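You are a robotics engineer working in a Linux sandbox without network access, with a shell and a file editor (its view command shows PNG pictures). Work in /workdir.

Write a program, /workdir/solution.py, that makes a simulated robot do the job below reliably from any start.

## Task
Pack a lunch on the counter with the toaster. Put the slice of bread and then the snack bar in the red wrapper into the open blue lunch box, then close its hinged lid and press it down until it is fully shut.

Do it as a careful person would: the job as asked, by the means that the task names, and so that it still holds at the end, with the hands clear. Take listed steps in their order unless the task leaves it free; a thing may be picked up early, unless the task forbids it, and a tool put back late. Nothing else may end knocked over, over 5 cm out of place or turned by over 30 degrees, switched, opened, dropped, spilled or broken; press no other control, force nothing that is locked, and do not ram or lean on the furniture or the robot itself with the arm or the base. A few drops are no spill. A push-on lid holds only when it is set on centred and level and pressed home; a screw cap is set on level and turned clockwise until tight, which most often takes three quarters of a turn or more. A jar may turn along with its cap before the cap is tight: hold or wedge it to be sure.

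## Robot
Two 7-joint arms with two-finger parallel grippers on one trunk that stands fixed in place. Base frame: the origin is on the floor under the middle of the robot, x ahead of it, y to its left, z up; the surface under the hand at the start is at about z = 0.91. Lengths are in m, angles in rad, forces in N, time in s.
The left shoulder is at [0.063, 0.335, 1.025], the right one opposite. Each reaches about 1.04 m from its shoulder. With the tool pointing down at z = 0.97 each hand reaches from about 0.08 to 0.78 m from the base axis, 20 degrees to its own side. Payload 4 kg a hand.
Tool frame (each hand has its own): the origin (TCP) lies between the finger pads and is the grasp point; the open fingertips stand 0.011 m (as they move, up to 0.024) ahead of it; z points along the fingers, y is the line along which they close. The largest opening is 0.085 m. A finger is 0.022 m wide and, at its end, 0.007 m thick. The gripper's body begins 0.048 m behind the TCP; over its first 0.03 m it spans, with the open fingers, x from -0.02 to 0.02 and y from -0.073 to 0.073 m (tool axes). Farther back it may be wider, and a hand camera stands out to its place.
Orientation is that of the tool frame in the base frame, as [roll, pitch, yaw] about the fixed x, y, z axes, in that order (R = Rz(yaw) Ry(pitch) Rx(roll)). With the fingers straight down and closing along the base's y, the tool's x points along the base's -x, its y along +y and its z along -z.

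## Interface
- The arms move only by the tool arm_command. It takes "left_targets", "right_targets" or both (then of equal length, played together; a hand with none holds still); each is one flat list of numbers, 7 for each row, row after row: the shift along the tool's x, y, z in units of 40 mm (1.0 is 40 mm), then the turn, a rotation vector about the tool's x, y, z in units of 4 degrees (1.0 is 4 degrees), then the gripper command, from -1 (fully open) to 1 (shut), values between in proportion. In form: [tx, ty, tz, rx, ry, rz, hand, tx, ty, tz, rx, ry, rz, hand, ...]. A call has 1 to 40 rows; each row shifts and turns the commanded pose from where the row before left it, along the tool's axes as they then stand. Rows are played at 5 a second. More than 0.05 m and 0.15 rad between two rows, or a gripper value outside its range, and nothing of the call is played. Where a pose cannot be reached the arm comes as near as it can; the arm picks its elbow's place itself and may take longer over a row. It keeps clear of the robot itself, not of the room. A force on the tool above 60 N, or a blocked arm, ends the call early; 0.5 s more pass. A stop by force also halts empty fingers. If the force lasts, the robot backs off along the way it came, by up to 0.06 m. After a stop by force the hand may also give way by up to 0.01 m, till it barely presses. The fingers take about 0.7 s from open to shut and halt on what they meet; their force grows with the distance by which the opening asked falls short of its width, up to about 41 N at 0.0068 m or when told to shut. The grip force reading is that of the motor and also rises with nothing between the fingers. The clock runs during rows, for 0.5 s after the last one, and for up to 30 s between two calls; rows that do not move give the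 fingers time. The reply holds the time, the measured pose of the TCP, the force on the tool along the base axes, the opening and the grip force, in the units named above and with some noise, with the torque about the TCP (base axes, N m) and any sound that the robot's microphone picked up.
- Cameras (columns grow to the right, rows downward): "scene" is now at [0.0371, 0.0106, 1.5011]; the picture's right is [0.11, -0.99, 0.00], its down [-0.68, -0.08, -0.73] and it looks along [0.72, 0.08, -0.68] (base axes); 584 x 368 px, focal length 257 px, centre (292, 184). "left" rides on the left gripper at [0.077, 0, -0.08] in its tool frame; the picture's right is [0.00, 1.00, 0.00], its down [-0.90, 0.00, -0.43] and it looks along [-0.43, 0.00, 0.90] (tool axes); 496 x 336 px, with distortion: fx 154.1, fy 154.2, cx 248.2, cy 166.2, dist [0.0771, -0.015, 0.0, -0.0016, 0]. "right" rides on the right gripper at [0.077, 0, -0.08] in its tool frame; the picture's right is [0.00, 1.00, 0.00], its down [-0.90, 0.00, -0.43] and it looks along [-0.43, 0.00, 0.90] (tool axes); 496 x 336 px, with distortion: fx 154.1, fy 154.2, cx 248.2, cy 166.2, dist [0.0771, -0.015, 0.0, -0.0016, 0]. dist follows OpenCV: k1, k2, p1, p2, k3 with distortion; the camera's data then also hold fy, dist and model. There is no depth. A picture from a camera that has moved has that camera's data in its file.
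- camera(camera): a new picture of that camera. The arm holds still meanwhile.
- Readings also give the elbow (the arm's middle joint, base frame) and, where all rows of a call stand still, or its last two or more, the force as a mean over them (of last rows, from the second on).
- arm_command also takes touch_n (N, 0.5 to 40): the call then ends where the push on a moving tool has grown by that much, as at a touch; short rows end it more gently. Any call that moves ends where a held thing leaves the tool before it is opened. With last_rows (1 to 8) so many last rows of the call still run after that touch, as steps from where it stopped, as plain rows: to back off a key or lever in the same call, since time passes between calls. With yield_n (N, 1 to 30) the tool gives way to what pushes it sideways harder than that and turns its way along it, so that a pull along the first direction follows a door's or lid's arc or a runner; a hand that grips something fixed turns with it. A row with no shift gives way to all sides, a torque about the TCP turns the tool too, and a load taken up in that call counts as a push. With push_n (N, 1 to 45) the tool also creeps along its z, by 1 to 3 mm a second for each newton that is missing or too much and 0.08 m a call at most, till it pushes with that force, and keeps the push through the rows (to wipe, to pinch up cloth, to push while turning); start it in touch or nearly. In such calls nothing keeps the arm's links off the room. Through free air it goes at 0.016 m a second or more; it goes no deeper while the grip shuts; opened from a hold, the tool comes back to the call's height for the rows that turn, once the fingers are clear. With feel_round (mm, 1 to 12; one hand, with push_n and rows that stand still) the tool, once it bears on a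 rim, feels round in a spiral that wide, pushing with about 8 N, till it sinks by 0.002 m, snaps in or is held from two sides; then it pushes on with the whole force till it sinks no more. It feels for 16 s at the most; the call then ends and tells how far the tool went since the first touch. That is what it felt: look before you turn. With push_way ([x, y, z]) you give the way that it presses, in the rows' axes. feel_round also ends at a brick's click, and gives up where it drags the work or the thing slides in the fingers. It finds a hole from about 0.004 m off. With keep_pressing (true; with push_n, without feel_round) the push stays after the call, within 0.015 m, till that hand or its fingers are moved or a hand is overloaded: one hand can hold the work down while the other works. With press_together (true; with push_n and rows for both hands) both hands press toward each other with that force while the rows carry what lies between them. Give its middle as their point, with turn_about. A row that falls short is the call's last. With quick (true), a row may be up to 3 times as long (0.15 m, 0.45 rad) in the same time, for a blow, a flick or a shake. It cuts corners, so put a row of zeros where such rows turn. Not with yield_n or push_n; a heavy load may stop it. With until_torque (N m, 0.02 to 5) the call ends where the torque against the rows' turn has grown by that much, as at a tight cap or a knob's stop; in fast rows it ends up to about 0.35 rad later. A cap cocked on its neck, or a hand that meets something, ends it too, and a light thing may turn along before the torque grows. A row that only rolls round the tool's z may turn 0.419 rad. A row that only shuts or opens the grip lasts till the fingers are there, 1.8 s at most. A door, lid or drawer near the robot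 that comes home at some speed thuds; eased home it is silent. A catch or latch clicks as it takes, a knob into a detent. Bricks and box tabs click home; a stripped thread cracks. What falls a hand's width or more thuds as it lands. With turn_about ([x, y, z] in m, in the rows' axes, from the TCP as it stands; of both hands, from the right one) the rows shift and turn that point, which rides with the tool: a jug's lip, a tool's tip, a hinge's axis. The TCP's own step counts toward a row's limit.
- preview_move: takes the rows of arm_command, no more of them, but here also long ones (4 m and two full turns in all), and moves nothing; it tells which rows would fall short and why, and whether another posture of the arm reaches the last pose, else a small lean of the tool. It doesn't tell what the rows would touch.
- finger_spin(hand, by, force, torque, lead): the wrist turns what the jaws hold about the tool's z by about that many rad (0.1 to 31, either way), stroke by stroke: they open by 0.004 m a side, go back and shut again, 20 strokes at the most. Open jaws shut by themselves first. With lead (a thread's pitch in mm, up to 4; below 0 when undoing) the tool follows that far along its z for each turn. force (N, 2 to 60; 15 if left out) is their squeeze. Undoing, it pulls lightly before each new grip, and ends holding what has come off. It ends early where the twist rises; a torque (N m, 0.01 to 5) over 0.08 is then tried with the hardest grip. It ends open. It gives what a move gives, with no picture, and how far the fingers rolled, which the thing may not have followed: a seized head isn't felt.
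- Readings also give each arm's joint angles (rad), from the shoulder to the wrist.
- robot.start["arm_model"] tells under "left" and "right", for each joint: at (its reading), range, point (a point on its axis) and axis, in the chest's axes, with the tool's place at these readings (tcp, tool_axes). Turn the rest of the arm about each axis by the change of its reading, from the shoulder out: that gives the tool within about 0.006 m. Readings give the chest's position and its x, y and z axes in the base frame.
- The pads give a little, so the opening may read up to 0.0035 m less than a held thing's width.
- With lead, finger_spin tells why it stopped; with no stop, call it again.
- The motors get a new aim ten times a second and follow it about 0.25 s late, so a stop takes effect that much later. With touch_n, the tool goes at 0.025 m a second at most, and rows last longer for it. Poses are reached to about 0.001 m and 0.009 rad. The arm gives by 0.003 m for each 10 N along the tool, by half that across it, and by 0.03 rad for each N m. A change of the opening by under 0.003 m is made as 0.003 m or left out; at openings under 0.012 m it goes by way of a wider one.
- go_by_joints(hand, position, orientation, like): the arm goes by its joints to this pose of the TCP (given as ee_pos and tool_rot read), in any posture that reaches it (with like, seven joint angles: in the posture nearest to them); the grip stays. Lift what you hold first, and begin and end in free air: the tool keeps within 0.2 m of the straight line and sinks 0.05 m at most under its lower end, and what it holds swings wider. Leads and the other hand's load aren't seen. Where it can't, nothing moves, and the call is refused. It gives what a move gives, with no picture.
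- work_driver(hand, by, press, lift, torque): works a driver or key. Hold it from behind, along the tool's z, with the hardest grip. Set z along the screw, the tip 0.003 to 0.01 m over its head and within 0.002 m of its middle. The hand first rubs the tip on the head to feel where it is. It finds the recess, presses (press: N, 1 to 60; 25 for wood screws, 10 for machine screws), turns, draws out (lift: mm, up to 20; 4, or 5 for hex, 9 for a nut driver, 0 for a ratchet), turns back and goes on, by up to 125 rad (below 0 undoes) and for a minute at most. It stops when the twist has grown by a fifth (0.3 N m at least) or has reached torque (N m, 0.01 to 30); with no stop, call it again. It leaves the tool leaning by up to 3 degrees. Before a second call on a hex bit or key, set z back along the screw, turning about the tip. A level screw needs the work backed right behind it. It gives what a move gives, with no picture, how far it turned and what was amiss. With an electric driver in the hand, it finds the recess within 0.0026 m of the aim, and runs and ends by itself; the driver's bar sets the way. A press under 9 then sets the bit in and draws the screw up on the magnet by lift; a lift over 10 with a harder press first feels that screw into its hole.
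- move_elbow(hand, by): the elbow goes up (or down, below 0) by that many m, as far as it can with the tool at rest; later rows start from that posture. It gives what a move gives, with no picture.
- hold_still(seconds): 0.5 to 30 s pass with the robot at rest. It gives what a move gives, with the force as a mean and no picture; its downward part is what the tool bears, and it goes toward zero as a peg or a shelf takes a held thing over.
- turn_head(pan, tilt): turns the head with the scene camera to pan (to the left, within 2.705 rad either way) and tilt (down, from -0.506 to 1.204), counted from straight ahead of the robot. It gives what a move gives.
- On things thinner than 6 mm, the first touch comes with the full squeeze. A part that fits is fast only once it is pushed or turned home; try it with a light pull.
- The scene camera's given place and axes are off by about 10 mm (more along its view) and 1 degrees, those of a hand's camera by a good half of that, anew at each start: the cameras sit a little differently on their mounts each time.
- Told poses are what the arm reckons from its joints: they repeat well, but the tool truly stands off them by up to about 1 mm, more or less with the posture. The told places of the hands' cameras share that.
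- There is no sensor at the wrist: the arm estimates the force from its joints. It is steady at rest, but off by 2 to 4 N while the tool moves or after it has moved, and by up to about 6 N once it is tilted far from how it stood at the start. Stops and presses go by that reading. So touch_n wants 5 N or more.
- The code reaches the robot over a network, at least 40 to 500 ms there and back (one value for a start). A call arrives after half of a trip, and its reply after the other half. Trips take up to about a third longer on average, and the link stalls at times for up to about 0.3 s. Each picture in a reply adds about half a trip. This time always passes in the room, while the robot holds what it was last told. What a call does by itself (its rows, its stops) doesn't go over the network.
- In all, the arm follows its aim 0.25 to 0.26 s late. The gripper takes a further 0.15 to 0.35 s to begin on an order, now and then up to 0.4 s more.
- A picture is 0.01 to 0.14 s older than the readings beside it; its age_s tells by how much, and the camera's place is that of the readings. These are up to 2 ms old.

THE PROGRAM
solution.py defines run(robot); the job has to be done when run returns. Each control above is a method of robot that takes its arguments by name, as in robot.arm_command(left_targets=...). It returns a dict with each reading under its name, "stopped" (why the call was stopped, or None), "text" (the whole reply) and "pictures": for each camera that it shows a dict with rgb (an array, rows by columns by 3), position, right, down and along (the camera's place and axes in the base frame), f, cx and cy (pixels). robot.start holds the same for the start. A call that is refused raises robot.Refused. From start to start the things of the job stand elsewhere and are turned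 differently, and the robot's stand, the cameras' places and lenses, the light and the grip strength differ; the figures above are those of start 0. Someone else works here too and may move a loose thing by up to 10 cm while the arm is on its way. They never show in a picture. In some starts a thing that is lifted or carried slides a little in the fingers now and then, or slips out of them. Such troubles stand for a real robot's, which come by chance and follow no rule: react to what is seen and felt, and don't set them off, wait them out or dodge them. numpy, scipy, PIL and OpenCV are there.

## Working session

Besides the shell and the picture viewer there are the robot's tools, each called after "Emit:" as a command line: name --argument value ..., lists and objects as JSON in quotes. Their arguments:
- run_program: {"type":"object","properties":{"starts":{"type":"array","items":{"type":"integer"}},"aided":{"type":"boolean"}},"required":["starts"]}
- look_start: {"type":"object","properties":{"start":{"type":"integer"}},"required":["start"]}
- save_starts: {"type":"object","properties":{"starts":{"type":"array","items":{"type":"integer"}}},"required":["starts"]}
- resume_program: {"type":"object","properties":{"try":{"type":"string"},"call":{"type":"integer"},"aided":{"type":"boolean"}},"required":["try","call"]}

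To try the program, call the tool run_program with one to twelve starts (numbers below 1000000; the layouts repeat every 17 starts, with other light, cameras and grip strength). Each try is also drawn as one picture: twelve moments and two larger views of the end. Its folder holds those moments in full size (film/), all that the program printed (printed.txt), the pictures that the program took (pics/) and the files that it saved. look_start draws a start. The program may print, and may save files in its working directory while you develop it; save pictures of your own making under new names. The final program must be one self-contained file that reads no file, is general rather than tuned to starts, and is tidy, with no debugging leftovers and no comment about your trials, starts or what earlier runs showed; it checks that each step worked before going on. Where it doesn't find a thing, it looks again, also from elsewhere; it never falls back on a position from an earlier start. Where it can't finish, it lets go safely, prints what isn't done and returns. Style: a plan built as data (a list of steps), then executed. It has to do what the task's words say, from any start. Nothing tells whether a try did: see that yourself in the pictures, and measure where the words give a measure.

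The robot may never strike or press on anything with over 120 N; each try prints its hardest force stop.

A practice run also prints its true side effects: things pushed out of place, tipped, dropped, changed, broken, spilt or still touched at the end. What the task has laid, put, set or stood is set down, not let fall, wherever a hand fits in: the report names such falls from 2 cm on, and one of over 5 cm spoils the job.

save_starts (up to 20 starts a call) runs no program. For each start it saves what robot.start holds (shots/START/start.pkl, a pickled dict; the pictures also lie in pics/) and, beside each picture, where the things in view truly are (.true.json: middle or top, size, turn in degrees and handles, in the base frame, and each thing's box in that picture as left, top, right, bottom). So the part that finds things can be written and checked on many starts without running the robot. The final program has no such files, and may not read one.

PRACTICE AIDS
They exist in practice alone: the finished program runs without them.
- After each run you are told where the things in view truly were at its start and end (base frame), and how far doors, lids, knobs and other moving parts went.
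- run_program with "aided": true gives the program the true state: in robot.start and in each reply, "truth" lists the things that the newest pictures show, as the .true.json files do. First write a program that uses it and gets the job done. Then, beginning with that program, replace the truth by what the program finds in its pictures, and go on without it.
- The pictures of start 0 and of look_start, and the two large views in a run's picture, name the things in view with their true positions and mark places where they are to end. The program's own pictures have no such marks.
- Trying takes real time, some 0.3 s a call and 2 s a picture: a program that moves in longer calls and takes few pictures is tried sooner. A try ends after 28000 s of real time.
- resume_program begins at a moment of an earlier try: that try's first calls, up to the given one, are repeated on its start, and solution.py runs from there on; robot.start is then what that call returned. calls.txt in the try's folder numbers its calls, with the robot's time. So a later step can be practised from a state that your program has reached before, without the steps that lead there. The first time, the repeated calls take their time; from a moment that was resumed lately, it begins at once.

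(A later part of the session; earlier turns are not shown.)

Emit:
run_program --starts '[201,202,203,205,206,207,208,209]' --aided true

```text
start 201: the program ran to its end; ended at 337 s after 177 calls; force stops 0; side effects: none; picture: runs/037_start201/film.png
truly, at the start (base frame, m): slice of bread middle [0.504, 0.151, 0.917]; lunch box middle [0.736, 0.11, 0.931], turned -165.0 degrees; snack bar middle [0.392, 0.042, 0.921], turned 86.0 degrees; lunch box lid middle [0.765, 0.002, 1.02], turned to 105.0 degrees (shut 0.0, open 105.0); range oven dial middle [0.382, 0.3, 0.857], turned to 0.0 degrees (shut 0.0, open 260.0); lime middle [0.531, -0.22, 0.933], turned -90.0 degrees; toaster cancel button middle [0.625, -0.17, 0.948], slid to -0.0 (shut 0.0, open 0.002); toaster browning dial middle [0.621, -0.23, 0.948], turned to 100.0 degrees (shut 0.0, open 250.0); range front right knob middle [0.382, 0.404, 0.857], turned to 180.0 degrees (shut 180.0, open 0.0); toaster lever middle [0.731, -0.2, 1.036], slid to -0.0 (shut 0.0, open 0.076)
truly, at the end (base frame, m): lunch box middle [0.736, 0.109, 0.931], turned -165.0 degrees; lunch box lid middle [0.736, 0.112, 0.977], turned to -0.0 degrees (shut 0.0, open 105.0); range back left knob middle [0.382, 0.611, 0.857], turned to 180.0 degrees (shut 180.0, open 0.0); saucepan lid middle [0.55, 0.721, 1.035], turned -90.0 degrees; saucepan middle [0.55, 0.637, 0.969], turned -90.0 degrees; range back right knob middle [0.382, 0.507, 0.857], turned to 180.0 degrees (shut 180.0, open 0.0)
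truly, parts that move: lunch box lid turns from 0 (shut) to 105 (open) degrees: 105 at the start, -0 to 105 on the way, -0 at the end; range oven dial turns from 0 (shut) to 260 (open) degrees: 0 at the start, 0 to 0 on the way, 0 at the end; toaster cancel button slides from 0 (shut) to 2 (open) mm: -0 at the start, -0 to -0 on the way, -0 at the end; toaster browning dial turns from 0 (shut) to 250 (open) degrees: 100 at the start, 100 to 100 on the way, 100 at the end; range front right knob turns from 180 (shut) to 0 (open) degrees: 180 at the start, 180 to 180 on the way, 180 at the end; toaster lever slides from 0 (shut) to 76 (open) mm: -0 at the start, -0 to -0 on the way, -0 at the end; range back right knob turns from 180 (shut) to 0 (open) degrees: 180 at the start, 180 to 180 on the way, 180 at the end; range back left knob turns from 180 (shut) to 0 (open) degrees: 180 at the start, 180 to 180 on the way, 180 at the end
Setback at 'take the snack bar': the bar is no longer seen where it was
Done: the bread and the snack bar are in the lunch box, and its lid is shut.

start 202: the program ran to its end; ended at 569 s after 238 calls; force stops 0; side effects: none; picture: runs/037_start202/film.png
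truly, at the start (base frame, m): slice of bread middle [0.366, 0.084, 0.917]; lunch box middle [0.598, 0.065, 0.931], turned -23.0 degrees; snack bar middle [0.333, -0.136, 0.921], turned -79.0 degrees; lunch box lid middle [0.641, 0.168, 1.02], turned to 105.0 degrees (shut 0.0, open 105.0); toaster cancel button middle [0.525, -0.17, 0.948], slid to -0.0 (shut 0.0, open 0.002); toaster lever middle [0.631, -0.2, 1.036], slid to -0.0 (shut 0.0, open 0.076); lime middle [0.4, -0.275, 0.933], turned -90.0 degrees; toaster browning dial middle [0.522, -0.23, 0.948], turned to 100.0 degrees (shut 0.0, open 250.0); range oven dial middle [0.282, 0.3, 0.857], turned to 0.0 degrees (shut 0.0, open 260.0); toaster middle [0.662, -0.2, 1.005], turned -90.0 degrees; range front right knob middle [0.282, 0.404, 0.857], turned to 180.0 degrees (shut 180.0, open 0.0)
truly, at the end (base frame, m): lunch box middle [0.597, 0.066, 0.931], turned -23.0 degrees; lunch box lid middle [0.596, 0.063, 0.977], turned to -0.0 degrees (shut 0.0, open 105.0); saucepan lid middle [0.45, 0.721, 1.035], turned -90.0 degrees; range front left knob middle [0.282, 0.715, 0.857], turned to 180.0 degrees (shut 180.0, open 0.0); sponge middle [0.36, 0.88, 0.926]; saucepan middle [0.45, 0.638, 0.969], turned -90.0 degrees; range back left knob middle [0.282, 0.611, 0.857], turned to 180.0 degrees (shut 180.0, open 0.0); range back right knob middle [0.282, 0.508, 0.857], turned to 180.0 degrees (shut 180.0, open 0.0)
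truly, parts that move: lunch box lid turns from 0 (shut) to 105 (open) degrees: 105 at the start, -0 to 105 on the way, -0 at the end; toaster cancel button slides from 0 (shut) to 2 (open) mm: -0 at the start, -0 to -0 on the way, -0 at the end; toaster lever slides from 0 (shut) to 76 (open) mm: -0 at the start, -0 to -0 on the way, -0 at the end; toaster browning dial turns from 0 (shut) to 250 (open) degrees: 100 at the start, 100 to 100 on the way, 100 at the end; range oven dial turns from 0 (shut) to 260 (open) degrees: 0 at the start, 0 to 0 on the way, 0 at the end; range front right knob turns from 180 (shut) to 0 (open) degrees: 180 at the start, 180 to 180 on the way, 180 at the end; range back right knob turns from 180 (shut) to 0 (open) degrees: 180 at the start, 180 to 180 on the way, 180 at the end; range back left knob turns from 180 (shut) to 0 (open) degrees: 180 at the start, 180 to 180 on the way, 180 at the end
Setback at 'take the snack bar': the bar slipped out of the fingers
Done: the bread and the snack bar are in the lunch box, and its lid is shut.

start 203: the program ran to its end; ended at 276 s after 148 calls; force stops 0; side effects: none; picture: runs/037_start203/film.png
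truly, at the start (base frame, m): slice of bread middle [0.443, 0.023, 0.917]; lunch box middle [0.726, 0.088, 0.931], turned 17.0 degrees; snack bar middle [0.43, -0.138, 0.921], turned -29.0 degrees; lunch box lid middle [0.693, 0.195, 1.02], turned to 105.0 degrees (shut 0.0, open 105.0); range oven dial middle [0.382, 0.25, 0.857], turned to 0.0 degrees (shut 0.0, open 260.0); lime middle [0.5, -0.314, 0.933], turned -90.0 degrees; range front right knob middle [0.382, 0.354, 0.857], turned to 180.0 degrees (shut 180.0, open 0.0); toaster browning dial middle [0.621, -0.28, 0.948], turned to 100.0 degrees (shut 0.0, open 250.0); toaster lever middle [0.731, -0.25, 1.036], slid to -0.0 (shut 0.0, open 0.076)
truly, at the end (base frame, m): lunch box middle [0.724, 0.092, 0.931], turned 17.0 degrees; lunch box lid middle [0.725, 0.09, 0.977], turned to -0.0 degrees (shut 0.0, open 105.0); range front left knob middle [0.382, 0.665, 0.857], turned to 180.0 degrees (shut 180.0, open 0.0); sponge middle [0.46, 0.83, 0.926]; saucepan lid middle [0.55, 0.671, 1.035], turned -90.0 degrees; range back left knob middle [0.382, 0.561, 0.857], turned to 180.0 degrees (shut 180.0, open 0.0); saucepan middle [0.55, 0.587, 0.969], turned -90.0 degrees; range back right knob middle [0.382, 0.457, 0.857], turned to 180.0 degrees (shut 180.0, open 0.0)
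truly, parts that move: lunch box lid turns from 0 (shut) to 105 (open) degrees: 105 at the start, -0 to 105 on the way, -0 at the end; range oven dial turns from 0 (shut) to 260 (open) degrees: 0 at the start, 0 to 0 on the way, 0 at the end; range front right knob turns from 180 (shut) to 0 (open) degrees: 180 at the start, 180 to 180 on the way, 180 at the end; toaster browning dial turns from 0 (shut) to 250 (open) degrees: 100 at the start, 100 to 100 on the way, 100 at the end; toaster lever slides from 0 (shut) to 76 (open) mm: -0 at the start, -0 to -0 on the way, -0 at the end; range back right knob turns from 180 (shut) to 0 (open) degrees: 180 at the start, 180 to 180 on the way, 180 at the end; range back left knob turns from 180 (shut) to 0 (open) degrees: 180 at the start, 180 to 180 on the way, 180 at the end; range front left knob turns from 180 (shut) to 0 (open) degrees: 180 at the start, 180 to 180 on the way, 180 at the end
Done: the bread and the snack bar are in the lunch box, and its lid is shut.

start 205: the program ran to its end; ended at 312 s after 164 calls; force stops 0; side effects: none; picture: runs/037_start205/film.png
truly, at the start (base frame, m): slice of bread middle [0.401, 0.04, 0.917]; lunch box middle [0.668, -0.002, 0.931], turned 155.0 degrees; snack bar middle [0.431, -0.105, 0.921], turned -21.0 degrees; lunch box lid middle [0.62, -0.103, 1.02], turned to 105.0 degrees (shut 0.0, open 105.0); lime middle [0.478, -0.27, 0.933], turned -90.0 degrees; toaster cancel button middle [0.575, -0.22, 0.948], slid to -0.0 (shut 0.0, open 0.002); toaster browning dial middle [0.571, -0.28, 0.948], turned to 100.0 degrees (shut 0.0, open 250.0); range oven dial middle [0.332, 0.25, 0.857], turned to 0.0 degrees (shut 0.0, open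 260.0); toaster lever middle [0.681, -0.25, 1.036], slid to -0.0 (shut 0.0, open 0.076); range front right knob middle [0.332, 0.354, 0.857], turned to 180.0 degrees (shut 180.0, open 0.0); toaster middle [0.712, -0.25, 1.005], turned -90.0 degrees
truly, at the end (base frame, m): lunch box middle [0.668, -0.002, 0.931], turned 155.0 degrees; lunch box lid middle [0.669, 0.0, 0.977], turned to -0.0 degrees (shut 0.0, open 105.0); sponge middle [0.41, 0.83, 0.926]; range front left knob middle [0.332, 0.665, 0.857], turned to 180.0 degrees (shut 180.0, open 0.0); saucepan lid middle [0.5, 0.671, 1.035], turned -90.0 degrees; range back left knob middle [0.332, 0.561, 0.857], turned to 180.0 degrees (shut 180.0, open 0.0); saucepan middle [0.5, 0.587, 0.969], turned -90.0 degrees; range back right knob middle [0.332, 0.457, 0.857], turned to 180.0 degrees (shut 180.0, open 0.0)
truly, parts that move: lunch box lid turns from 0 (shut) to 105 (open) degrees: 105 at the start, -0 to 105 on the way, -0 at the end; toaster cancel button slides from 0 (shut) to 2 (open) mm: -0 at the start, -0 to -0 on the way, -0 at the end; toaster browning dial turns from 0 (shut) to 250 (open) degrees: 100 at the start, 100 to 100 on the way, 100 at the end; range oven dial turns from 0 (shut) to 260 (open) degrees: 0 at the start, 0 to 0 on the way, 0 at the end; toaster lever slides from 0 (shut) to 76 (open) mm: -0 at the start, -0 to -0 on the way, -0 at the end; range front right knob turns from 180 (shut) to 0 (open) degrees: 180 at the start, 180 to 180 on the way, 180 at the end; range back right knob turns from 180 (shut) to 0 (open) degrees: 180 at the start, 180 to 180 on the way, 180 at the end; range back left knob turns from 180 (shut) to 0 (open) degrees: 180 at the start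, 180 to 180 on the way, 180 at the end
Done: the bread and the snack bar are in the lunch box, and its lid is shut.

start 206: the program ran to its end; ended at 593 s after 302 calls; force stops 0; side effects: none; picture: runs/037_start206/film.png
truly, at the start (base frame, m): slice of bread middle [0.419, 0.149, 0.917]; lunch box middle [0.672, 0.028, 0.931], turned 41.0 degrees; snack bar middle [0.376, -0.009, 0.921], turned -72.0 degrees; lunch box lid middle [0.598, 0.112, 1.02], turned to 105.0 degrees (shut 0.0, open 105.0); lime middle [0.45, -0.174, 0.933], turned -90.0 degrees; toaster cancel button middle [0.575, -0.17, 0.948], slid to -0.0 (shut 0.0, open 0.002); toaster browning dial middle [0.572, -0.23, 0.948], turned to 100.0 degrees (shut 0.0, open 250.0); range oven dial middle [0.332, 0.3, 0.857], turned to 0.0 degrees (shut 0.0, open 260.0); toaster lever middle [0.681, -0.2, 1.036], slid to -0.0 (shut 0.0, open 0.076); range front right knob middle [0.332, 0.404, 0.857], turned to 180.0 degrees (shut 180.0, open 0.0); toaster middle [0.712, -0.2, 1.005], turned -90.0 degrees
truly, at the end (base frame, m): slice of bread middle [0.699, 0.054, 0.92]; lunch box middle [0.67, 0.029, 0.931], turned 41.0 degrees; snack bar middle [0.688, 0.037, 0.936], turned 41.0 degrees; lunch box lid middle [0.672, 0.027, 0.977], turned to -0.0 degrees (shut 0.0, open 105.0); range front left knob middle [0.332, 0.715, 0.857], turned to 180.0 degrees (shut 180.0, open 0.0); saucepan lid middle [0.5, 0.721, 1.035], turned -90.0 degrees; range back left knob middle [0.332, 0.611, 0.857], turned to 180.0 degrees (shut 180.0, open 0.0); sponge middle [0.41, 0.88, 0.926]; saucepan middle [0.5, 0.638, 0.969], turned -90.0 degrees; range back right knob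 middle [0.332, 0.508, 0.857], turned to 180.0 degrees (shut 180.0, open 0.0)
truly, parts that move: lunch box lid turns from 0 (shut) to 105 (open) degrees: 105 at the start, -0 to 105 on the way, -0 at the end; toaster cancel button slides from 0 (shut) to 2 (open) mm: -0 at the start, -0 to -0 on the way, -0 at the end; toaster browning dial turns from 0 (shut) to 250 (open) degrees: 100 at the start, 100 to 100 on the way, 100 at the end; range oven dial turns from 0 (shut) to 260 (open) degrees: 0 at the start, 0 to 0 on the way, 0 at the end; toaster lever slides from 0 (shut) to 76 (open) mm: -0 at the start, -0 to -0 on the way, -0 at the end; range front right knob turns from 180 (shut) to 0 (open) degrees: 180 at the start, 180 to 180 on the way, 180 at the end; range back right knob turns from 180 (shut) to 0 (open) degrees: 180 at the start, 180 to 180 on the way, 180 at the end; range back left knob turns from 180 (shut) to 0 (open) degrees: 180 at the start, 180 to 180 on the way, 180 at the end
Setback at 'take the snack bar': the bar is no longer seen where it was
Setback at 'set the snack bar in the box': the bar slipped out of the fingers
Setback at 'set the snack bar in the box': the bar slipped out of the fingers
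Setback at 'take the snack bar': the bar slipped out of the fingers
Done: the bread and the snack bar are in the lunch box, and its lid is shut.

start 207: the program ran to its end; ended at 464 s after 212 calls; force stops 0; side effects: none; picture: runs/037_start207/film.png
truly, at the start (base frame, m): slice of bread middle [0.386, 0.1, 0.917]; lunch box middle [0.578, 0.032, 0.931], turned 74.0 degrees; snack bar middle [0.317, -0.034, 0.921], turned 72.0 degrees; lunch box lid middle [0.471, 0.063, 1.02], turned to 105.0 degrees (shut 0.0, open 105.0); lime middle [0.4, -0.23, 0.933], turned -90.0 degrees; toaster cancel button middle [0.525, -0.22, 0.948], slid to -0.0 (shut 0.0, open 0.002); toaster lever middle [0.631, -0.25, 1.036], slid to -0.0 (shut 0.0, open 0.076); toaster browning dial middle [0.521, -0.28, 0.948], turned to 100.0 degrees (shut 0.0, open 250.0); range oven dial middle [0.282, 0.25, 0.857], turned to 0.0 degrees (shut 0.0, open 260.0); toaster middle [0.662, -0.25, 1.005], turned -90.0 degrees; range front right knob middle [0.282, 0.354, 0.857], turned to 180.0 degrees (shut 180.0, open 0.0)
truly, at the end (base frame, m): slice of bread middle [0.584, 0.06, 0.921]; lunch box middle [0.578, 0.033, 0.931], turned 74.0 degrees; snack bar middle [0.589, 0.048, 0.937], turned 74.0 degrees; lunch box lid middle [0.58, 0.032, 0.977], turned to -0.0 degrees (shut 0.0, open 105.0); saucepan middle [0.45, 0.587, 0.969], turned -90.0 degrees; range back left knob middle [0.282, 0.561, 0.857], turned to 180.0 degrees (shut 180.0, open 0.0); range back right knob middle [0.282, 0.457, 0.857], turned to 180.0 degrees (shut 180.0, open 0.0)
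truly, parts that move: lunch box lid turns from 0 (shut) to 105 (open) degrees: 105 at the start, -0 to 105 on the way, -0 at the end; toaster cancel button slides from 0 (shut) to 2 (open) mm: -0 at the start, -0 to -0 on the way, -0 at the end; toaster lever slides from 0 (shut) to 76 (open) mm: -0 at the start, -0 to -0 on the way, -0 at the end; toaster browning dial turns from 0 (shut) to 250 (open) degrees: 100 at the start, 100 to 100 on the way, 100 at the end; range oven dial turns from 0 (shut) to 260 (open) degrees: 0 at the start, 0 to 0 on the way, 0 at the end; range front right knob turns from 180 (shut) to 0 (open) degrees: 180 at the start, 180 to 180 on the way, 180 at the end; range back right knob turns from 180 (shut) to 0 (open) degrees: 180 at the start, 180 to 180 on the way, 180 at the end; range back left knob turns from 180 (shut) to 0 (open) degrees: 180 at the start, 180 to 180 on the way, 180 at the end
Setback at 'set the snack bar in the box': the bar slipped out of the fingers
Done: the bread and the snack bar are in the lunch box, and its lid is shut.

start 208: the program ran to its end; ended at 283 s after 147 calls; force stops 0; side effects: none; picture: runs/037_start208/film.png
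truly, at the start (base frame, m): slice of bread middle [0.433, 0.163, 0.917]; lunch box middle [0.662, 0.027, 0.931], turned -64.0 degrees; snack bar middle [0.372, -0.015, 0.921], turned 123.0 degrees; lunch box lid middle [0.762, 0.076, 1.02], turned to 105.0 degrees (shut 0.0, open 105.0); lime middle [0.45, -0.27, 0.933], turned -90.0 degrees; toaster cancel button middle [0.575, -0.17, 0.948], slid to -0.0 (shut 0.0, open 0.002); toaster browning dial middle [0.571, -0.23, 0.948], turned to 100.0 degrees (shut 0.0, open 250.0); range oven dial middle [0.332, 0.3, 0.857], turned to 0.0 degrees (shut 0.0, open 260.0); toaster lever middle [0.681, -0.2, 1.036], slid to -0.0 (shut 0.0, open 0.076); range front right knob middle [0.332, 0.404, 0.857], turned to 180.0 degrees (shut 180.0, open 0.0); toaster middle [0.712, -0.2, 1.005], turned -90.0 degrees
truly, at the end (base frame, m): lunch box middle [0.66, 0.028, 0.931], turned -64.0 degrees; lunch box lid middle [0.658, 0.027, 0.977], turned to -0.0 degrees (shut 0.0, open 105.0); range front left knob middle [0.332, 0.715, 0.857], turned to 180.0 degrees (shut 180.0, open 0.0); saucepan lid middle [0.5, 0.721, 1.035], turned -90.0 degrees; range back left knob middle [0.332, 0.611, 0.857], turned to 180.0 degrees (shut 180.0, open 0.0); sponge middle [0.41, 0.88, 0.926]; saucepan middle [0.5, 0.637, 0.969], turned -90.0 degrees; range back right knob middle [0.332, 0.507, 0.857], turned to 180.0 degrees (shut 180.0, open 0.0)
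truly, parts that move: lunch box lid turns from 0 (shut) to 105 (open) degrees: 105 at the start, -0 to 105 on the way, -0 at the end; toaster cancel button slides from 0 (shut) to 2 (open) mm: -0 at the start, -0 to -0 on the way, -0 at the end; toaster browning dial turns from 0 (shut) to 250 (open) degrees: 100 at the start, 100 to 100 on the way, 100 at the end; range oven dial turns from 0 (shut) to 260 (open) degrees: 0 at the start, 0 to 0 on the way, 0 at the end; toaster lever slides from 0 (shut) to 76 (open) mm: -0 at the start, -0 to -0 on the way, -0 at the end; range front right knob turns from 180 (shut) to 0 (open) degrees: 180 at the start, 180 to 180 on the way, 180 at the end; range back right knob turns from 180 (shut) to 0 (open) degrees: 180 at the start, 180 to 180 on the way, 180 at the end; range back left knob turns from 180 (shut) to 0 (open) degrees: 180 at the start, 180 to 180 on the way, 180 at the end
Done: the bread and the snack bar are in the lunch box, and its lid is shut.

start 209: the program ran to its end; ended at 363 s after 182 calls; force stops 0; side effects: none; picture: runs/037_start209/film.png
truly, at the start (base frame, m): slice of bread middle [0.519, 0.112, 0.917]; lunch box middle [0.76, 0.056, 0.931], turned 88.0 degrees; snack bar middle [0.549, -0.02, 0.921], turned -11.0 degrees; lunch box lid middle [0.648, 0.059, 1.02], turned to 105.0 degrees (shut 0.0, open 105.0); lime middle [0.58, -0.22, 0.933], turned -90.0 degrees; range oven dial middle [0.382, 0.3, 0.857], turned to 0.0 degrees (shut 0.0, open 260.0); toaster browning dial middle [0.621, -0.23, 0.948], turned to 100.0 degrees (shut 0.0, open 250.0); toaster lever middle [0.731, -0.2, 1.036], slid to -0.0 (shut 0.0, open 0.076); range front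 right knob middle [0.382, 0.404, 0.857], turned to 180.0 degrees (shut 180.0, open 0.0)
truly, at the end (base frame, m): lunch box middle [0.763, 0.055, 0.931], turned 88.0 degrees; lunch box lid middle [0.766, 0.055, 0.977], turned to -0.0 degrees (shut 0.0, open 105.0); range front left knob middle [0.382, 0.715, 0.857], turned to 180.0 degrees (shut 180.0, open 0.0); range back left knob middle [0.382, 0.611, 0.857], turned to 180.0 degrees (shut 180.0, open 0.0); saucepan lid middle [0.55, 0.721, 1.035], turned -90.0 degrees; saucepan middle [0.55, 0.637, 0.969], turned -90.0 degrees; range back right knob middle [0.382, 0.507, 0.857], turned to 180.0 degrees (shut 180.0, open 0.0)
truly, parts that move: lunch box lid turns from 0 (shut) to 105 (open) degrees: 105 at the start, -0 to 105 on the way, -0 at the end; range oven dial turns from 0 (shut) to 260 (open) degrees: 0 at the start, 0 to 0 on the way, 0 at the end; toaster browning dial turns from 0 (shut) to 250 (open) degrees: 100 at the start, 100 to 100 on the way, 100 at the end; toaster lever slides from 0 (shut) to 76 (open) mm: -0 at the start, -0 to -0 on the way, -0 at the end; range front right knob turns from 180 (shut) to 0 (open) degrees: 180 at the start, 180 to 180 on the way, 180 at the end; range back right knob turns from 180 (shut) to 0 (open) degrees: 180 at the start, 180 to 180 on the way, 180 at the end; range back left knob turns from 180 (shut) to 0 (open) degrees: 180 at the start, 180 to 180 on the way, 180 at the end; range front left knob turns from 180 (shut) to 0 (open) degrees: 180 at the start, 180 to 180 on the way, 180 at the end
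Setback at 'take the snack bar': the bar is no longer seen where it was
Done: the bread and the snack bar are in the lunch box, and its lid is shut.
```

```bash
cd /workdir && cat my/build.sh && wc -l src/*.py && cat src/a_head.py src/b_arm.py src/c_motion.py
```

```text
#!/bin/sh
cd /workdir; cat src/[a-y]_*.py > solution.py; [ "$1" = dev ] && cat my/dbg.py >> solution.py; python3 -c "exec(open('solution.py').read())" && python3 -m pyflakes solution.py 2>/dev/null; wc -l solution.py
  144 src/a_head.py
  113 src/b_arm.py
  370 src/c_motion.py
   95 src/d_room.py
   90 src/e_shot.py
   68 src/f_calib.py
  277 src/g_find.py
  234 src/h_moves.py
  144 src/i_eyes.py
  301 src/j_job.py
 1836 total
"""Pack a lunch: the bread, then the snack bar, go into the lunch box, and its lid is pressed shut.

The slice is too soft to be pinched off the counter, so it is slid a little over the counter's
front edge, taken there by its faces and laid down flat in the box. Every thing is found in the
pictures and looked at again just before it is touched. PLAN, at the end, lists the steps.
"""
import re
from collections import Counter
from contextlib import suppress
from dataclasses import dataclass, replace
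from functools import lru_cache, partial
from itertools import product
from typing import Callable, NamedTuple

import cv2
import numpy as np
from scipy.optimize import least_squares, minimize
from scipy.spatial.transform import Rotation

HANDS = ("left", "right")
UP = np.array([0.0, 0.0, 1.0])
DEG = np.pi / 180
AZIMUTHS = np.arange(0, 360, 30) * DEG
TOP = 0.91                      # height of the counter
HOB_RISE = 0.003                # of the hob beside it

BREAD_SIZE = np.array([0.113, 0.106, 0.013])
BAR_SIZE = np.array([0.125, 0.034, 0.021])
BOX_SIZE = np.array([0.210, 0.138, 0.043])
TOASTER_SIZE = np.array([0.27, 0.17, 0.19])
FLOOR = TOP + 0.003             # height of the box's floor
HINGE = np.array([0.0, 0.071, 0.044])       # from the middle of the box's foot
LID_REACH, LID_DEPTH = 0.140, 0.026

OPEN, SHUT = 0.085, 0.002       # openings of the jaws


class Setback(Exception):
    """Something did not go as meant; the step has to be looked at afresh."""


# ---------------------------------------------------------------- geometry

def unit(v):
    return v / np.linalg.norm(v, axis=-1, keepdims=True)


def wrap(angle, period=2 * np.pi):
    return (angle + period / 2) % period - period / 2


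def heading(angle):
    return np.array([np.cos(angle), np.sin(angle), 0.0])


def spin(axis, angle):
    """The rotation by an angle about a unit axis."""
    x, y, z = axis
    cross = np.array([[0, -z, y], [z, 0, -x], [-y, x, 0]])
    return np.eye(3) + np.sin(angle) * cross + (1 - np.cos(angle)) * cross @ cross


def turn_between(a, b):
    """The rotation vector, in a's axes, that turns axes a into axes b."""
    return Rotation.from_matrix(a.T @ b).as_rotvec()


def pointing(azimuth, pitch, roll=0.0):
    """Tool axes with the fingers toward an azimuth and pitched down; unrolled, the camera is on top."""
    z = heading(azimuth) * np.cos(pitch) - UP * np.sin(pitch)
    x = heading(azimuth) * np.sin(pitch) + UP * np.cos(pitch)
    return np.column_stack([x, np.cross(z, x), z]) @ spin(UP, roll)


def fingertip(width):
    """How far the fingertips stand ahead of the TCP at an opening."""
    return np.sqrt(0.0571 ** 2 - (np.asarray(width) / 2 - 0.005) ** 2) - 0.0321


class Pose(NamedTuple):
    place: np.ndarray
    axes: np.ndarray
    width: float

    def shifted(self, by):
        return self._replace(place=self.place + by)

    def backed(self, by):
        return self.shifted(-by * self.axes[:, 2])


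def by_tips(point, axes, width):
    """The pose that puts the middle between the fingertips at a point."""
    return Pose(point - axes[:, 2] * fingertip(width), axes, width)


def by_lower_tip(point, axes, width):
    """The pose that puts the end of the lower pad at a point."""
    return by_tips(point + axes[:, 1] * np.sign(axes[2, 1]) * width / 2, axes, width)


def interpolate(start, goals, step):
    """Poses that lead through the goals, at most `step` m and five times as many rad apart."""
    poses = []
    for goal in goals:
        shift, turn = goal.place - start.place, turn_between(start.axes, goal.axes)
        angle = np.linalg.norm(turn)
        count = max(1, int(np.ceil(max(np.linalg.norm(shift) / step, angle / min(5 * step, 0.14)))))
        for part in np.arange(1, count + 1) / count:
            axes = start.axes @ spin(turn / max(angle, 1e-9), angle * part)
            poses.append(Pose(start.place + shift * part, axes, goal.width))
        start = goal
    return poses


class Solid(NamedTuple):
    """A block, grown all round by a radius."""
    name: str
    middle: np.ndarray
    half: np.ndarray
    axes: np.ndarray = np.eye(3)
    radius: float = 0.0

    def distance(self, points):
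        beyond = np.abs((points - self.middle) @ self.axes) - self.half
        outside = np.sqrt((np.maximum(beyond, 0) ** 2).sum(-1))
        return outside + np.minimum(beyond.max(-1), 0) - self.radius


def block(name, origin, axes, low, high, radius=0.0):
    """The solid between two corners that are given in a frame."""
    low, high = np.array(low, float), np.array(high, float)
    return Solid(name, origin + axes @ (low + high) / 2, (high - low) / 2, axes, radius)


def rod(name, a, b, radius):
    along = b - a
    axes = pointing(np.arctan2(along[1], along[0]), -np.arcsin(unit(along)[2]))
    return Solid(name, (a + b) / 2, UP * np.linalg.norm(along) / 2, axes, radius)


def gaps(points, radii, solids):
    """The gap from each group of balls to each solid."""
    return np.stack([(solid.distance(points) - radii).min(-1) for solid in solids], -1)

# ---------------------------------------------------------------- the arms

PAD_BALLS = 16


@lru_cache
def hand_balls(width):
    """Balls (x, y, z, radius; tool axes) that cover the hand; the first PAD_BALLS are the pads."""
    face, end = width / 2, float(fingertip(width))
    swing = np.arcsin(0.0375 / 0.0571) - np.arcsin((face - 0.005) / 0.0571)
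    knuckle = (0.0306 + 0.0315 * np.cos(swing), -0.084 + 0.0315 * np.sin(swing))
    pads = [(0.0075, face + 0.0035, end - 0.004, 0.004), (0.007, face + 0.004, end - 0.013, 0.005),
            (0.006, face + 0.005, end - 0.023, 0.006), (0.005, face + 0.007, end - 0.034, 0.008)]
    links = [(0.007, face + 0.014, end - 0.046, 0.012), (0.007, face + 0.022, end - 0.054, 0.011),
             (0.006, (face + 0.024 + knuckle[0]) / 2, (end - 0.054 + knuckle[1]) / 2, 0.012),
             (0.006, *knuckle, 0.012), (0.0, 0.022, -0.07, 0.022)]
    balls = [(sx * x, sy * y, z, r) for x, y, z, r in pads + links for sx in (-1, 1) for sy in (-1, 1)]
    balls += [(0, 0, z, 0.048) for z in (-0.12, -0.16, -0.2, -0.24)]
    balls += [(0.082, y, -0.097, 0.027) for y in (-0.045, -0.015, 0.015, 0.045)]
    return np.array(balls + [(0.052, 0, -0.12, 0.028)])


class Arm:
    """Kinematics of one arm, for many postures at once."""
    LINK_RADIUS = 0.055
    PARKED = np.array([-1.25, 0.25, 0, 1.2, 0, 1.69, 1.5])      # swung out to the side

    def __init__(self, start, hand):
        model = start["arm_model"][hand]
        chest, to_base = np.array(start["chest position"]), np.array(start["chest axes"]).T
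        self.first = np.array(model["at"])
        self.low, self.high = np.array(model["range"]).T
        self.points = chest + np.array(model["point"]) @ to_base.T
        self.axes = unit(np.array(model["axis"]) @ to_base.T)
        self.tcp = chest + to_base @ model["tcp"]
        self.tool = Rotation.from_matrix(to_base @ np.array(model["tool_axes"]).T).as_matrix()
        self.cross = -np.cross(self.axes[:, None], np.eye(3))
        self.shoulder = self.points[1]
        self.wrist_back = np.linalg.norm(self.points[5] - self.tcp)

    def forward(self, q):
        """TCP, tool axes, and the points and axes of the joints."""
        angles = (q - self.first)[..., None, None]
        turns = np.eye(3) + np.sin(angles) * self.cross + (1 - np.cos(angles)) * (self.cross @ self.cross)
        frames = [turns[:, 0]]
        for i in range(1, 7):
            frames.append(frames[-1] @ turns[:, i])
        frames = np.stack(frames, 1)
        links = np.diff(np.vstack([self.points, self.tcp]), axis=0)
        ends = self.points[0] + np.cumsum(np.einsum("njab,jb->nja", frames, links), axis=1)
        points = np.concatenate([np.broadcast_to(self.points[0], (len(q), 1, 3)), ends[:, :-1]], 1)
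        return ends[:, -1], frames[:, -1] @ self.tool, points, np.einsum("njab,jb->nja", frames, self.axes)

    def solve(self, q, pose, rounds):
        """Least joint changes that bring postures to a pose, and the error that was left."""
        for _ in range(rounds):
            tcp, tool, points, axes = self.forward(q)
            turn = Rotation.from_matrix(pose.axes @ tool.transpose(0, 2, 1)).as_rotvec()
            error = np.hstack([pose.place - tcp, 0.3 * turn])
            rates = np.concatenate([np.cross(axes, tcp[:, None] - points), 0.3 * axes], 2)
            square = rates.transpose(0, 2, 1) @ rates + 1e-4 * np.eye(6)
            change = (rates @ np.linalg.solve(square, error[..., None]))[..., 0]
            q = q + change / np.maximum(1, np.abs(change).max(1, keepdims=True) / 0.5)
        return q, np.linalg.norm(error, axis=1)

    def apart(self, a, b):
        """How far the elbow or the hand of one posture is from that of another."""
        tcp, tool, points, _ = self.forward(np.array([a, b]))
        marks = np.stack([points[:, 3], points[:, 5], tcp, tcp + 0.1 * tool[..., 0]], 1)
        return np.linalg.norm(marks[0] - marks[1], axis=1).max()

    def margin(self, q):
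        return np.minimum(q - self.low, self.high - q).min(-1)

    def postures(self, pose, near, rng):
        """Distinct postures that reach a pose; the one that `near` leads to comes first."""
        seeds = np.vstack([near, rng.uniform(self.low, self.high, (90, 7))])
        q, error = self.solve(seeds, pose, 25)
        q = wrap(q)
        kept = []
        for posture in q[(error < 5e-4) & (self.margin(q) > 0.1)]:
            if all(np.abs(posture - other).max() > 0.25 for other in kept):
                kept.append(posture)
        return np.array(kept).reshape(-1, 7)

    def spare_reach(self, places, axes):
        """How far the wrist is within its reach, for each pose of the tool."""
        stretch = np.linalg.norm(places - self.wrist_back * axes[..., 2] - self.shoulder, axis=1)
        return np.minimum(stretch - 0.26, 0.728 - stretch)

    def link_gaps(self, q, solids):
        """For each posture, the gap from the arm's links to each solid."""
        points = self.forward(q)[2]
        parts = np.linspace(0.2, 1, 5)[:, None]
        balls = [points[:, None, a] * (1 - parts) + points[:, None, b] * parts for a, b in ((1, 3), (3, 5))]
        return gaps(np.concatenate(balls, 1), self.LINK_RADIUS, solids)

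    def gaps(self, q, balls, solids):
        """For each posture, the gaps to each solid from the balls of the hand and from the links."""
        tcp, tool = self.forward(q)[:2]
        points = tcp[:, None] + balls[:, :3] @ tool.transpose(0, 2, 1)
        return np.hstack([gaps(points, balls[:, 3], solids + [self.foot()]), self.link_gaps(q, solids)])

    def foot(self):
        return rod("robot", self.shoulder - 0.3 * UP, self.shoulder, self.LINK_RADIUS + 0.03)

    def solids(self, q):
        """The arm in one posture, as the other arm has to keep clear of it."""
        tcp, _, points, _ = self.forward(q[None])
        joints = [points[0, 1], points[0, 3], points[0, 5], tcp[0]]
        return [self.foot()] + [rod("robot", a, b, 0.1) for a, b in zip(joints, joints[1:])]


# ---------------------------------------------------------------- planning and playing motions

LEFT_TOOL = "left the tool"     # in the reply to a move that lost what it held
EMPTY_GRIP = 0.35               # N that the grip reads at most with nothing in it


@dataclass
class Leg:
    """A stretch of the tool's way."""
    name: str
    goals: list
    step: float = 0.03          # m for each row
    touches: tuple = ()         # solids that the pads and the load may touch
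    load: np.ndarray = None     # balls (x, y, z, radius; tool axes) of what is held or dragged
    solids: list = None         # in place of the room's solids, where those move along
    roams: bool = False         # any clear way to the goal will do, turning about the vertical


@dataclass
class Motion:
    """One way of doing something: a hand, its first pose, and the legs from there."""
    hand: str
    start: Pose
    legs: list
    cost: float = 0.0
    grip: tuple = None          # how the hand holds what the motion picks up
    spare: float = 0.003        # the least gap that the hand has to keep
    posture: np.ndarray = None

    def part(self, *names):
        return [leg for leg in self.legs if leg.name in names]

    def undoing(self, *names):
        """The legs that lead back from the end of the named ones to the start."""
        legs = [replace(leg, goals=leg.goals[::-1]) for leg in self.part(*names)[::-1]]
        return legs + [replace(legs[-1], goals=[self.start])]

    def moved(self, old, new, names=None):
        """The motion with the named legs (or all) taken along from one spot to another."""
        def along(pose):
            return Pose(new.at(old.local(pose.place)), new.axes @ old.axes.T @ pose.axes, pose.width)

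        return replace(self, legs=[replace(leg, goals=[along(goal) for goal in leg.goals])
                                   if names is None or leg.name in names else leg for leg in self.legs])


def shortfall(value, wanted):
    """0 at or above the wanted value, rising to 1 at zero."""
    return np.clip(1 - value / wanted, 0, None) ** 2


def find_way(start, goal, gaps_at, wanted, bounds, rng, attempts):
    """Stops that lead to the goal on straight lines along which every gap stays wide enough, or None.

    A gap that is narrow at one of the ends only has to widen with the distance from there.
    """
    ends = np.array([start, goal])
    end_gaps = gaps_at(ends) - 0.003

    def furthest(a, b):
        states = np.linspace(a, b, int(np.abs(b - a).sum() / 0.05) + 2)
        from_ends = np.abs(states[:, None] - ends).max(2, keepdims=True)
        wide = (gaps_at(states) >= np.minimum((end_gaps + 0.05 * from_ends).min(1), wanted)).all(1)
        return b if wide.all() else states[wide.argmin() * 2 // 3]

    def free(a, b):
        return furthest(a, b) is b

    if free(start, goal):
        return [goal]
    trees = [[[start]], [[goal]]]
    for attempt in range(attempts):
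        growing, other = trees[attempt % 2], trees[1 - attempt % 2]
        aim = start + (goal - start) * rng.uniform() + rng.normal(0, 0.3 + attempt / 500, len(start))
        aim = np.clip(aim, *bounds)
        branch = min(growing, key=lambda way: np.linalg.norm(way[-1] - aim))
        aim = furthest(branch[-1], branch[-1] + (aim - branch[-1]) / max(1, np.abs(aim - branch[-1]).max() / 0.6))
        if np.abs(aim - branch[-1]).max() < 0.06:
            continue
        growing.append(branch + [aim])
        meeting = min(other, key=lambda way: np.linalg.norm(way[-1] - aim))
< truncated lines 354-366 >
...or solid in solids if solid.name not in leg.touches]
    groups = [(hand[..., :PAD_BALLS, :], untouched), (hand[..., PAD_BALLS:, :], solids)]
    groups += [] if leg.load is None else [(leg.load, untouched)]
    found = [gaps(places[:, None] + balls[..., :3] @ axes.transpose(0, 2, 1), balls[..., 3], near)
             for balls, near in groups]
    if leg.load is not None and not leg.roams:
        found[2] += np.maximum(0, 0.006 - found[2][0])
    return np.hstack(found)


class Body:
    """The robot's two arms: picks motions that fit the room, and plays them."""

    def __init__(self, robot, room):
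        self.robot, self.room = robot, room
        self.reading = robot.start
        self.arms = {hand: Arm(robot.start, hand) for hand in HANDS}
        self.width = {hand: min(robot.start[hand + "_width"], OPEN) for hand in HANDS}
        self.carrying = None        # the motion that picked up what is held
        self.clicks = 0
        self.rng = np.random.default_rng(0)
        head = np.array(robot.start["pictures"]["scene"]["position"])
        self.trunk = [block("robot", head, np.eye(3), (-0.2, -0.07, -0.05), (0, 0.07, 0.05), 0.04),
                      rod("robot", np.array([-0.08, 0, 1.0]), np.array([-0.08, 0, head[2]]), 0.035),
                      rod("robot", np.array([-0.12, 0, 0.7]), np.array([-0.12, 0, 1.0]), 0.08),
                      block("robot", np.zeros(3), np.eye(3), (-0.4, -0.5, 0), (0.2, 0.5, 0.78)),
                      block("behind", np.zeros(3), np.eye(3), (-2, -2, 0), (-0.4, 2, 3))]

    def pose(self, hand):
        axes = Rotation.from_euler("xyz", self.reading[hand + "_tool_rot"]).as_matrix()
        return Pose(np.array(self.reading[hand + "_ee_pos"]), axes, self.width[hand])

    def posture(self, hand):
        return np.array(self.reading[hand + "_joint angles"])

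    def holds(self, hand):
        return self.room.held is not None and hand == self.carrying.hand

    def is_parked(self, hand):
        return self.arms[hand].apart(self.posture(hand), Arm.PARKED) < 0.04

    def robot_solids(self, hand, other_parked=True):
        other = HANDS[1 - HANDS.index(hand)]
        arm = self.arms[other]
        return self.trunk + arm.solids(Arm.PARKED if other_parked else self.posture(other))

    # -- choosing

    def insist(self, motions, purpose, **options):
        motion = self.choose(motions, **options)
        if motion is None:
            raise Setback(f"there is no clear way to {purpose}")
        return motion

    def choose(self, motions, from_here=False, patience=8, room=None):
        """The cheapest of the motions that the arm can follow with room to spare, or None."""
        room, best, tried, fitting = (room or self.room).solids(), None, 0, []
        for motion in motions:
            keys = [motion.start] + [goal for leg in motion.legs for goal in leg.goals]
            places, axes = np.array([pose.place for pose in keys]), np.array([pose.axes for pose in keys])
            if self.arms[motion.hand].spare_reach(places, axes).min() > 0:
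                fitting.append(replace(motion, cost=motion.cost + 0.3 * self.is_parked(motion.hand)))
        fitting.sort(key=lambda motion: motion.cost)
        for motion in fitting:
            bound = best.cost if best else np.inf
            if motion.cost >= bound or best and tried >= patience:
                break
            motion = self.rate_tool(motion, room)
            if motion.cost < bound:
                motion = self.rate_arm(self.with_detours(motion, room), room, from_here)
                best, tried = motion if motion.cost < bound else best, tried + 1
        return best

    def rate_tool(self, motion, room):
        """Add the cost of the hand's and its load's nearness to things."""
        robot = self.robot_solids(motion.hand) + [self.arms[motion.hand].foot()]
        pose, cost = motion.start, motion.cost
        for leg in motion.legs or [Leg("stay", [motion.start])]:
            way = [pose] + (leg.goals if leg.roams else interpolate(pose, leg.goals, 0.02))
            gap = tool_gaps(np.array([p.place for p in way]), np.array([p.axes for p in way]),
                            np.array([hand_balls(p.width) for p in way]), leg, (leg.solids or room) + robot)[1:].min()
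            if gap < motion.spare:
                return replace(motion, cost=np.inf)
            pose, cost = way[-1], cost + shortfall(gap, motion.spare + 0.017)
        return replace(motion, cost=cost)

    def with_detours(self, motion, room):
        """Give each roaming leg a clear way; places count in units of 0.25 m, beside the turn in rad."""
        arm, start, legs, cost = self.arms[motion.hand], motion.start, [], motion.cost
        solids = room + self.robot_solids(motion.hand) + [arm.foot()]
        for leg in motion.legs:
            goal = leg.goals[-1]
            if leg.roams:
                def turned(states):
                    return states[:, :3] / 4, Rotation.from_rotvec(states[:, 3:] * UP).as_matrix() @ start.axes

                def gaps_at(states):
                    places, axes = turned(states)
                    wrists = (places - arm.wrist_back * axes[..., 2])[:, None]
                    return np.column_stack([tool_gaps(places, axes, hand_balls(goal.width), leg, solids),
                                            gaps(wrists, arm.LINK_RADIUS, solids),
                                            arm.spare_reach(places, axes) + 0.02])

                first = np.append(4 * start.place, 0)
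                last = np.append(4 * goal.place, Rotation.from_matrix(goal.axes @ start.axes.T).as_rotvec()[2])
                bounds = np.minimum(first, last) - (0.1, 1, 0, 0.5), np.maximum(first, last) + (0.5, 1.2, 0.7, 0.5)
                stops = find_way(first, last, gaps_at, 0.022, bounds, self.rng, 160)
                if stops is None:
                    return replace(motion, cost=np.inf)
                vias = [Pose(place, axes, goal.width) for place, axes in zip(*turned(np.array(stops)))]
                leg = replace(leg, goals=vias[:-1] + [goal])
                cost += 0.2 * np.linalg.norm(np.diff([first, *stops], axis=0), axis=1).sum()
            start = goal
            legs.append(leg)
        return replace(motion, legs=legs, cost=cost)

    def rate_arm(self, motion, room, from_here):
        """Find the posture from which the arm follows the motion most easily, and add its cost."""
        if not np.isfinite(motion.cost):
            return motion
        arm, now = self.arms[motion.hand], self.posture(motion.hand)
        poses = [motion.start] + interpolate(motion.start, [goal for leg in motion.legs for goal in leg.goals], 0.02)
        firsts = now[None] if from_here else arm.postures(motion.start, now, self.rng)
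        track, alive = [firsts], np.arange(len(firsts))
        for pose in poses:
            if not len(alive):
                return replace(motion, cost=np.inf)
            before = track[-1][alive]
            q, error = arm.solve(before, pose, 3)
            track.append(track[-1].copy())
            track[-1][alive] = q
            alive = alive[(error < 0.002) & (arm.margin(q) > 0.1) & (np.abs(q - before).max(1) < 0.4)]
        if not len(alive):
            return replace(motion, cost=np.inf)
        track = np.array(track)[:, alive]
        solids = room + self.robot_solids(motion.hand)
        gap = arm.link_gaps(track[::2].reshape(-1, 7), solids).min(1).reshape(-1, len(alive)).min(0)
        costs = (2 * shortfall(arm.margin(track).min(0), 0.45) + 2 * shortfall(gap, 0.06)
                 + 0.15 * np.abs(track[0] - now).max(1) + 0.03 * np.abs(track[0] - now).sum(1)
                 + 0.02 * np.abs(np.diff(track, axis=0)).sum((0, 2)))
        costs[gap < motion.spare + 0.007] = np.inf
        return replace(motion, cost=motion.cost + costs.min(), posture=track[0, costs.argmin()])

    # -- moving

    def travel(self, hand, goal):
        """Go through free air to a posture, planning afresh wherever the arm does not take the planned way."""
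        arm, solids = self.arms[hand], self.room.solids() + self.robot_solids(hand, other_parked=False)
        balls = hand_balls(self.width[hand])
        for stride, gap in ((0.7, 0.035), (0.4, 0.028), (0.25, 0.022), (0.25, 0.022)):
            stops = find_way(self.posture(hand), goal, lambda q: arm.gaps(q, balls, solids), gap,
                             (arm.low + 0.15, arm.high - 0.15), self.rng, 1200)
            if stops is None:
                self.back_off(hand)
            elif all(self.swing(hand, stop, stride) for stop in stops):
                return
        raise Setback("the arm found no free way")

    def swing(self, hand, goal, stride):
        """Turn the joints evenly to a posture, in strides; tell whether the arm came there."""
        arm, now = self.arms[hand], self.posture(hand)
        for q in np.linspace(now, goal, int(np.ceil(np.abs(goal - now).max() / stride)) + 1)[1:]:
            tcp, tool = arm.forward(q[None])[:2]
            try:
                self.reading = self.robot.go_by_joints(
                    hand=hand, position=tcp[0].tolist(), like=q.tolist(),
                    orientation=Rotation.from_matrix(tool[0]).as_euler("xyz").tolist())
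            except self.robot.Refused:
                return False
            if self.reading["stopped"]:
                raise Setback(f"the arm did not arrive: {self.reading['stopped']}")
            if arm.apart(self.posture(hand), q) > 0.04:
                return False
        return True

    def park(self, hand):
        if not self.is_parked(hand):
            self.travel(hand, Arm.PARKED)

    def reach(self, motion):
        """Bring the hand to the first pose of a motion, with the other arm out of the way."""
        hand = motion.hand
        self.park(HANDS[1 - HANDS.index(hand)])
        if np.abs(motion.posture - self.posture(hand)).max() > 0.12:
            self.travel(hand, motion.posture)
        now = self.pose(hand)
        if (now.width != motion.start.width or np.linalg.norm(now.place - motion.start.place) > 0.001
                or np.linalg.norm(turn_between(now.axes, motion.start.axes)) > 0.01):
            self.follow(hand, Leg("start", [motion.start] * 2))

    def send(self, hand, poses, **options):
        """Play up to 40 poses as rows and return the reply; a hand that holds something keeps its grip."""
        rows, before = [], self.pose(hand)
        for pose in poses:
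            pose = pose._replace(width=before.width) if self.holds(hand) else pose
            rows += [*(before.axes.T @ (pose.place - before.place) / 0.04),
                     *(turn_between(before.axes, pose.axes) / (4 * DEG)),
                     np.clip(1 - 2 * pose.width / OPEN, -1, 1)]
            before = pose
        try:
            self.reading = self.robot.arm_command(**{hand + "_targets": [float(x) for x in rows]}, **options)
        except self.robot.Refused as refusal:
            raise Setback(f"a move was refused: {refusal}")
        self.width[hand] = before.width
        self.clicks += "heard: click" in self.reading["text"]
        return self.reading

    def grasp(self, motion, enough=0.8):
        """Close the jaws no further than it takes to press with enough force; tell whether the thing is felt."""
        hand, opening, force = motion.hand, 0, 0
        for width in motion.grip.WIDTHS:
            if width <= self.width[hand] and force <= enough:
                if width < self.width[hand]:
                    self.jaws(hand, width)
                readings = [self.robot.hold_still(seconds=0.5) for _ in range(4)]
                opening, force = np.mean([(r[hand + "_width"], r[hand + "_grasp_force"]) for r in readings], 0)
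        return force > EMPTY_GRIP and opening < motion.grip.WIDEST

    def check_hold(self):
        """Raise a Setback, with the jaws open, if what was held is felt no more."""
        name, self.room.held = self.room.held, None
        if not self.grasp(self.carrying, EMPTY_GRIP):
            setattr(self.room, name, None)
            self.room.tumbled |= name == "bread"
            self.jaws(self.carrying.hand, 0.05)
            raise Setback(f"the {name} slipped out of the fingers")
        self.room.held = name

    def follow(self, hand, *legs, **options):
        """Play legs to their end, or raise a Setback; a stop for a thing that was not really lost is passed over."""
        poses = [self.pose(hand)]
        for leg in legs:
            poses += interpolate(poses[-1], leg.goals, leg.step)
        poses, false_alarms = poses[1:], 0
        while poses:
            part = poses[:40]
            stopped, now = self.send(hand, part, **options)["stopped"], self.pose(hand)
            if stopped and self.holds(hand):
                self.check_hold()
            if stopped and LEFT_TOOL in stopped and false_alarms < 6:
                row = min(map(int, re.findall(r"row (\d+)", stopped)), default=len(part))
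                poses, false_alarms = interpolate(now, [poses[row - 1]], legs[-1].step) + poses[row:], false_alarms + 1
            elif (stopped or np.linalg.norm(now.place - part[-1].place) > 0.005
                  or np.linalg.norm(turn_between(now.axes, part[-1].axes)) > 0.05):
                raise Setback(f"the move '{legs[-1].name}' ended early: {stopped}")
            else:
                poses = poses[40:]

    def back_off(self, hand):
        """Move a hand that stands close to things the way that gains most room and runs into nothing."""
        pose, arm = self.pose(hand), self.arms[hand]
        balls, solids = hand_balls(pose.width), self.room.solids() + self.robot_solids(hand, other_parked=False)
        if self.holds(hand):
            balls = np.vstack([balls, self.carrying.grip.load()])

        def crowding(shift):
            track = [self.posture(hand)[None]]
            for part in np.linspace(0, 1, 8)[1:]:
                track.append(arm.solve(track[-1], pose.shifted(part * shift), 3)[0])
            along = arm.gaps(np.vstack(track), balls, solids)
            if (along < np.minimum(along[0] - 0.003, 0.008)).any():
                return np.inf
            strained = min(arm.spare_reach((pose.place + shift)[None], pose.axes[None]), arm.margin(track[-1])) < 0
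            return shortfall(along, 0.035).sum() + 10 * strained[0]

        ways = [length * unit(up * UP - back * pose.axes[:, 2] + aside * heading(azimuth))
                for length, up, back, aside, azimuth in product((0.07, 0.03), (0, 1), (0, 1), (0, 1), AZIMUTHS[::2])
                if aside or (up or back) and not azimuth]
        shift = min([np.zeros(3)] + ways, key=crowding)
        for _ in range(3 * shift.any()):
            if not self.send(hand, interpolate(self.pose(hand), [pose.shifted(shift)], 0.01))["stopped"]:
                break

    def jaws(self, hand, width):
        self.send(hand, [self.pose(hand)._replace(width=width)] * 4)
```

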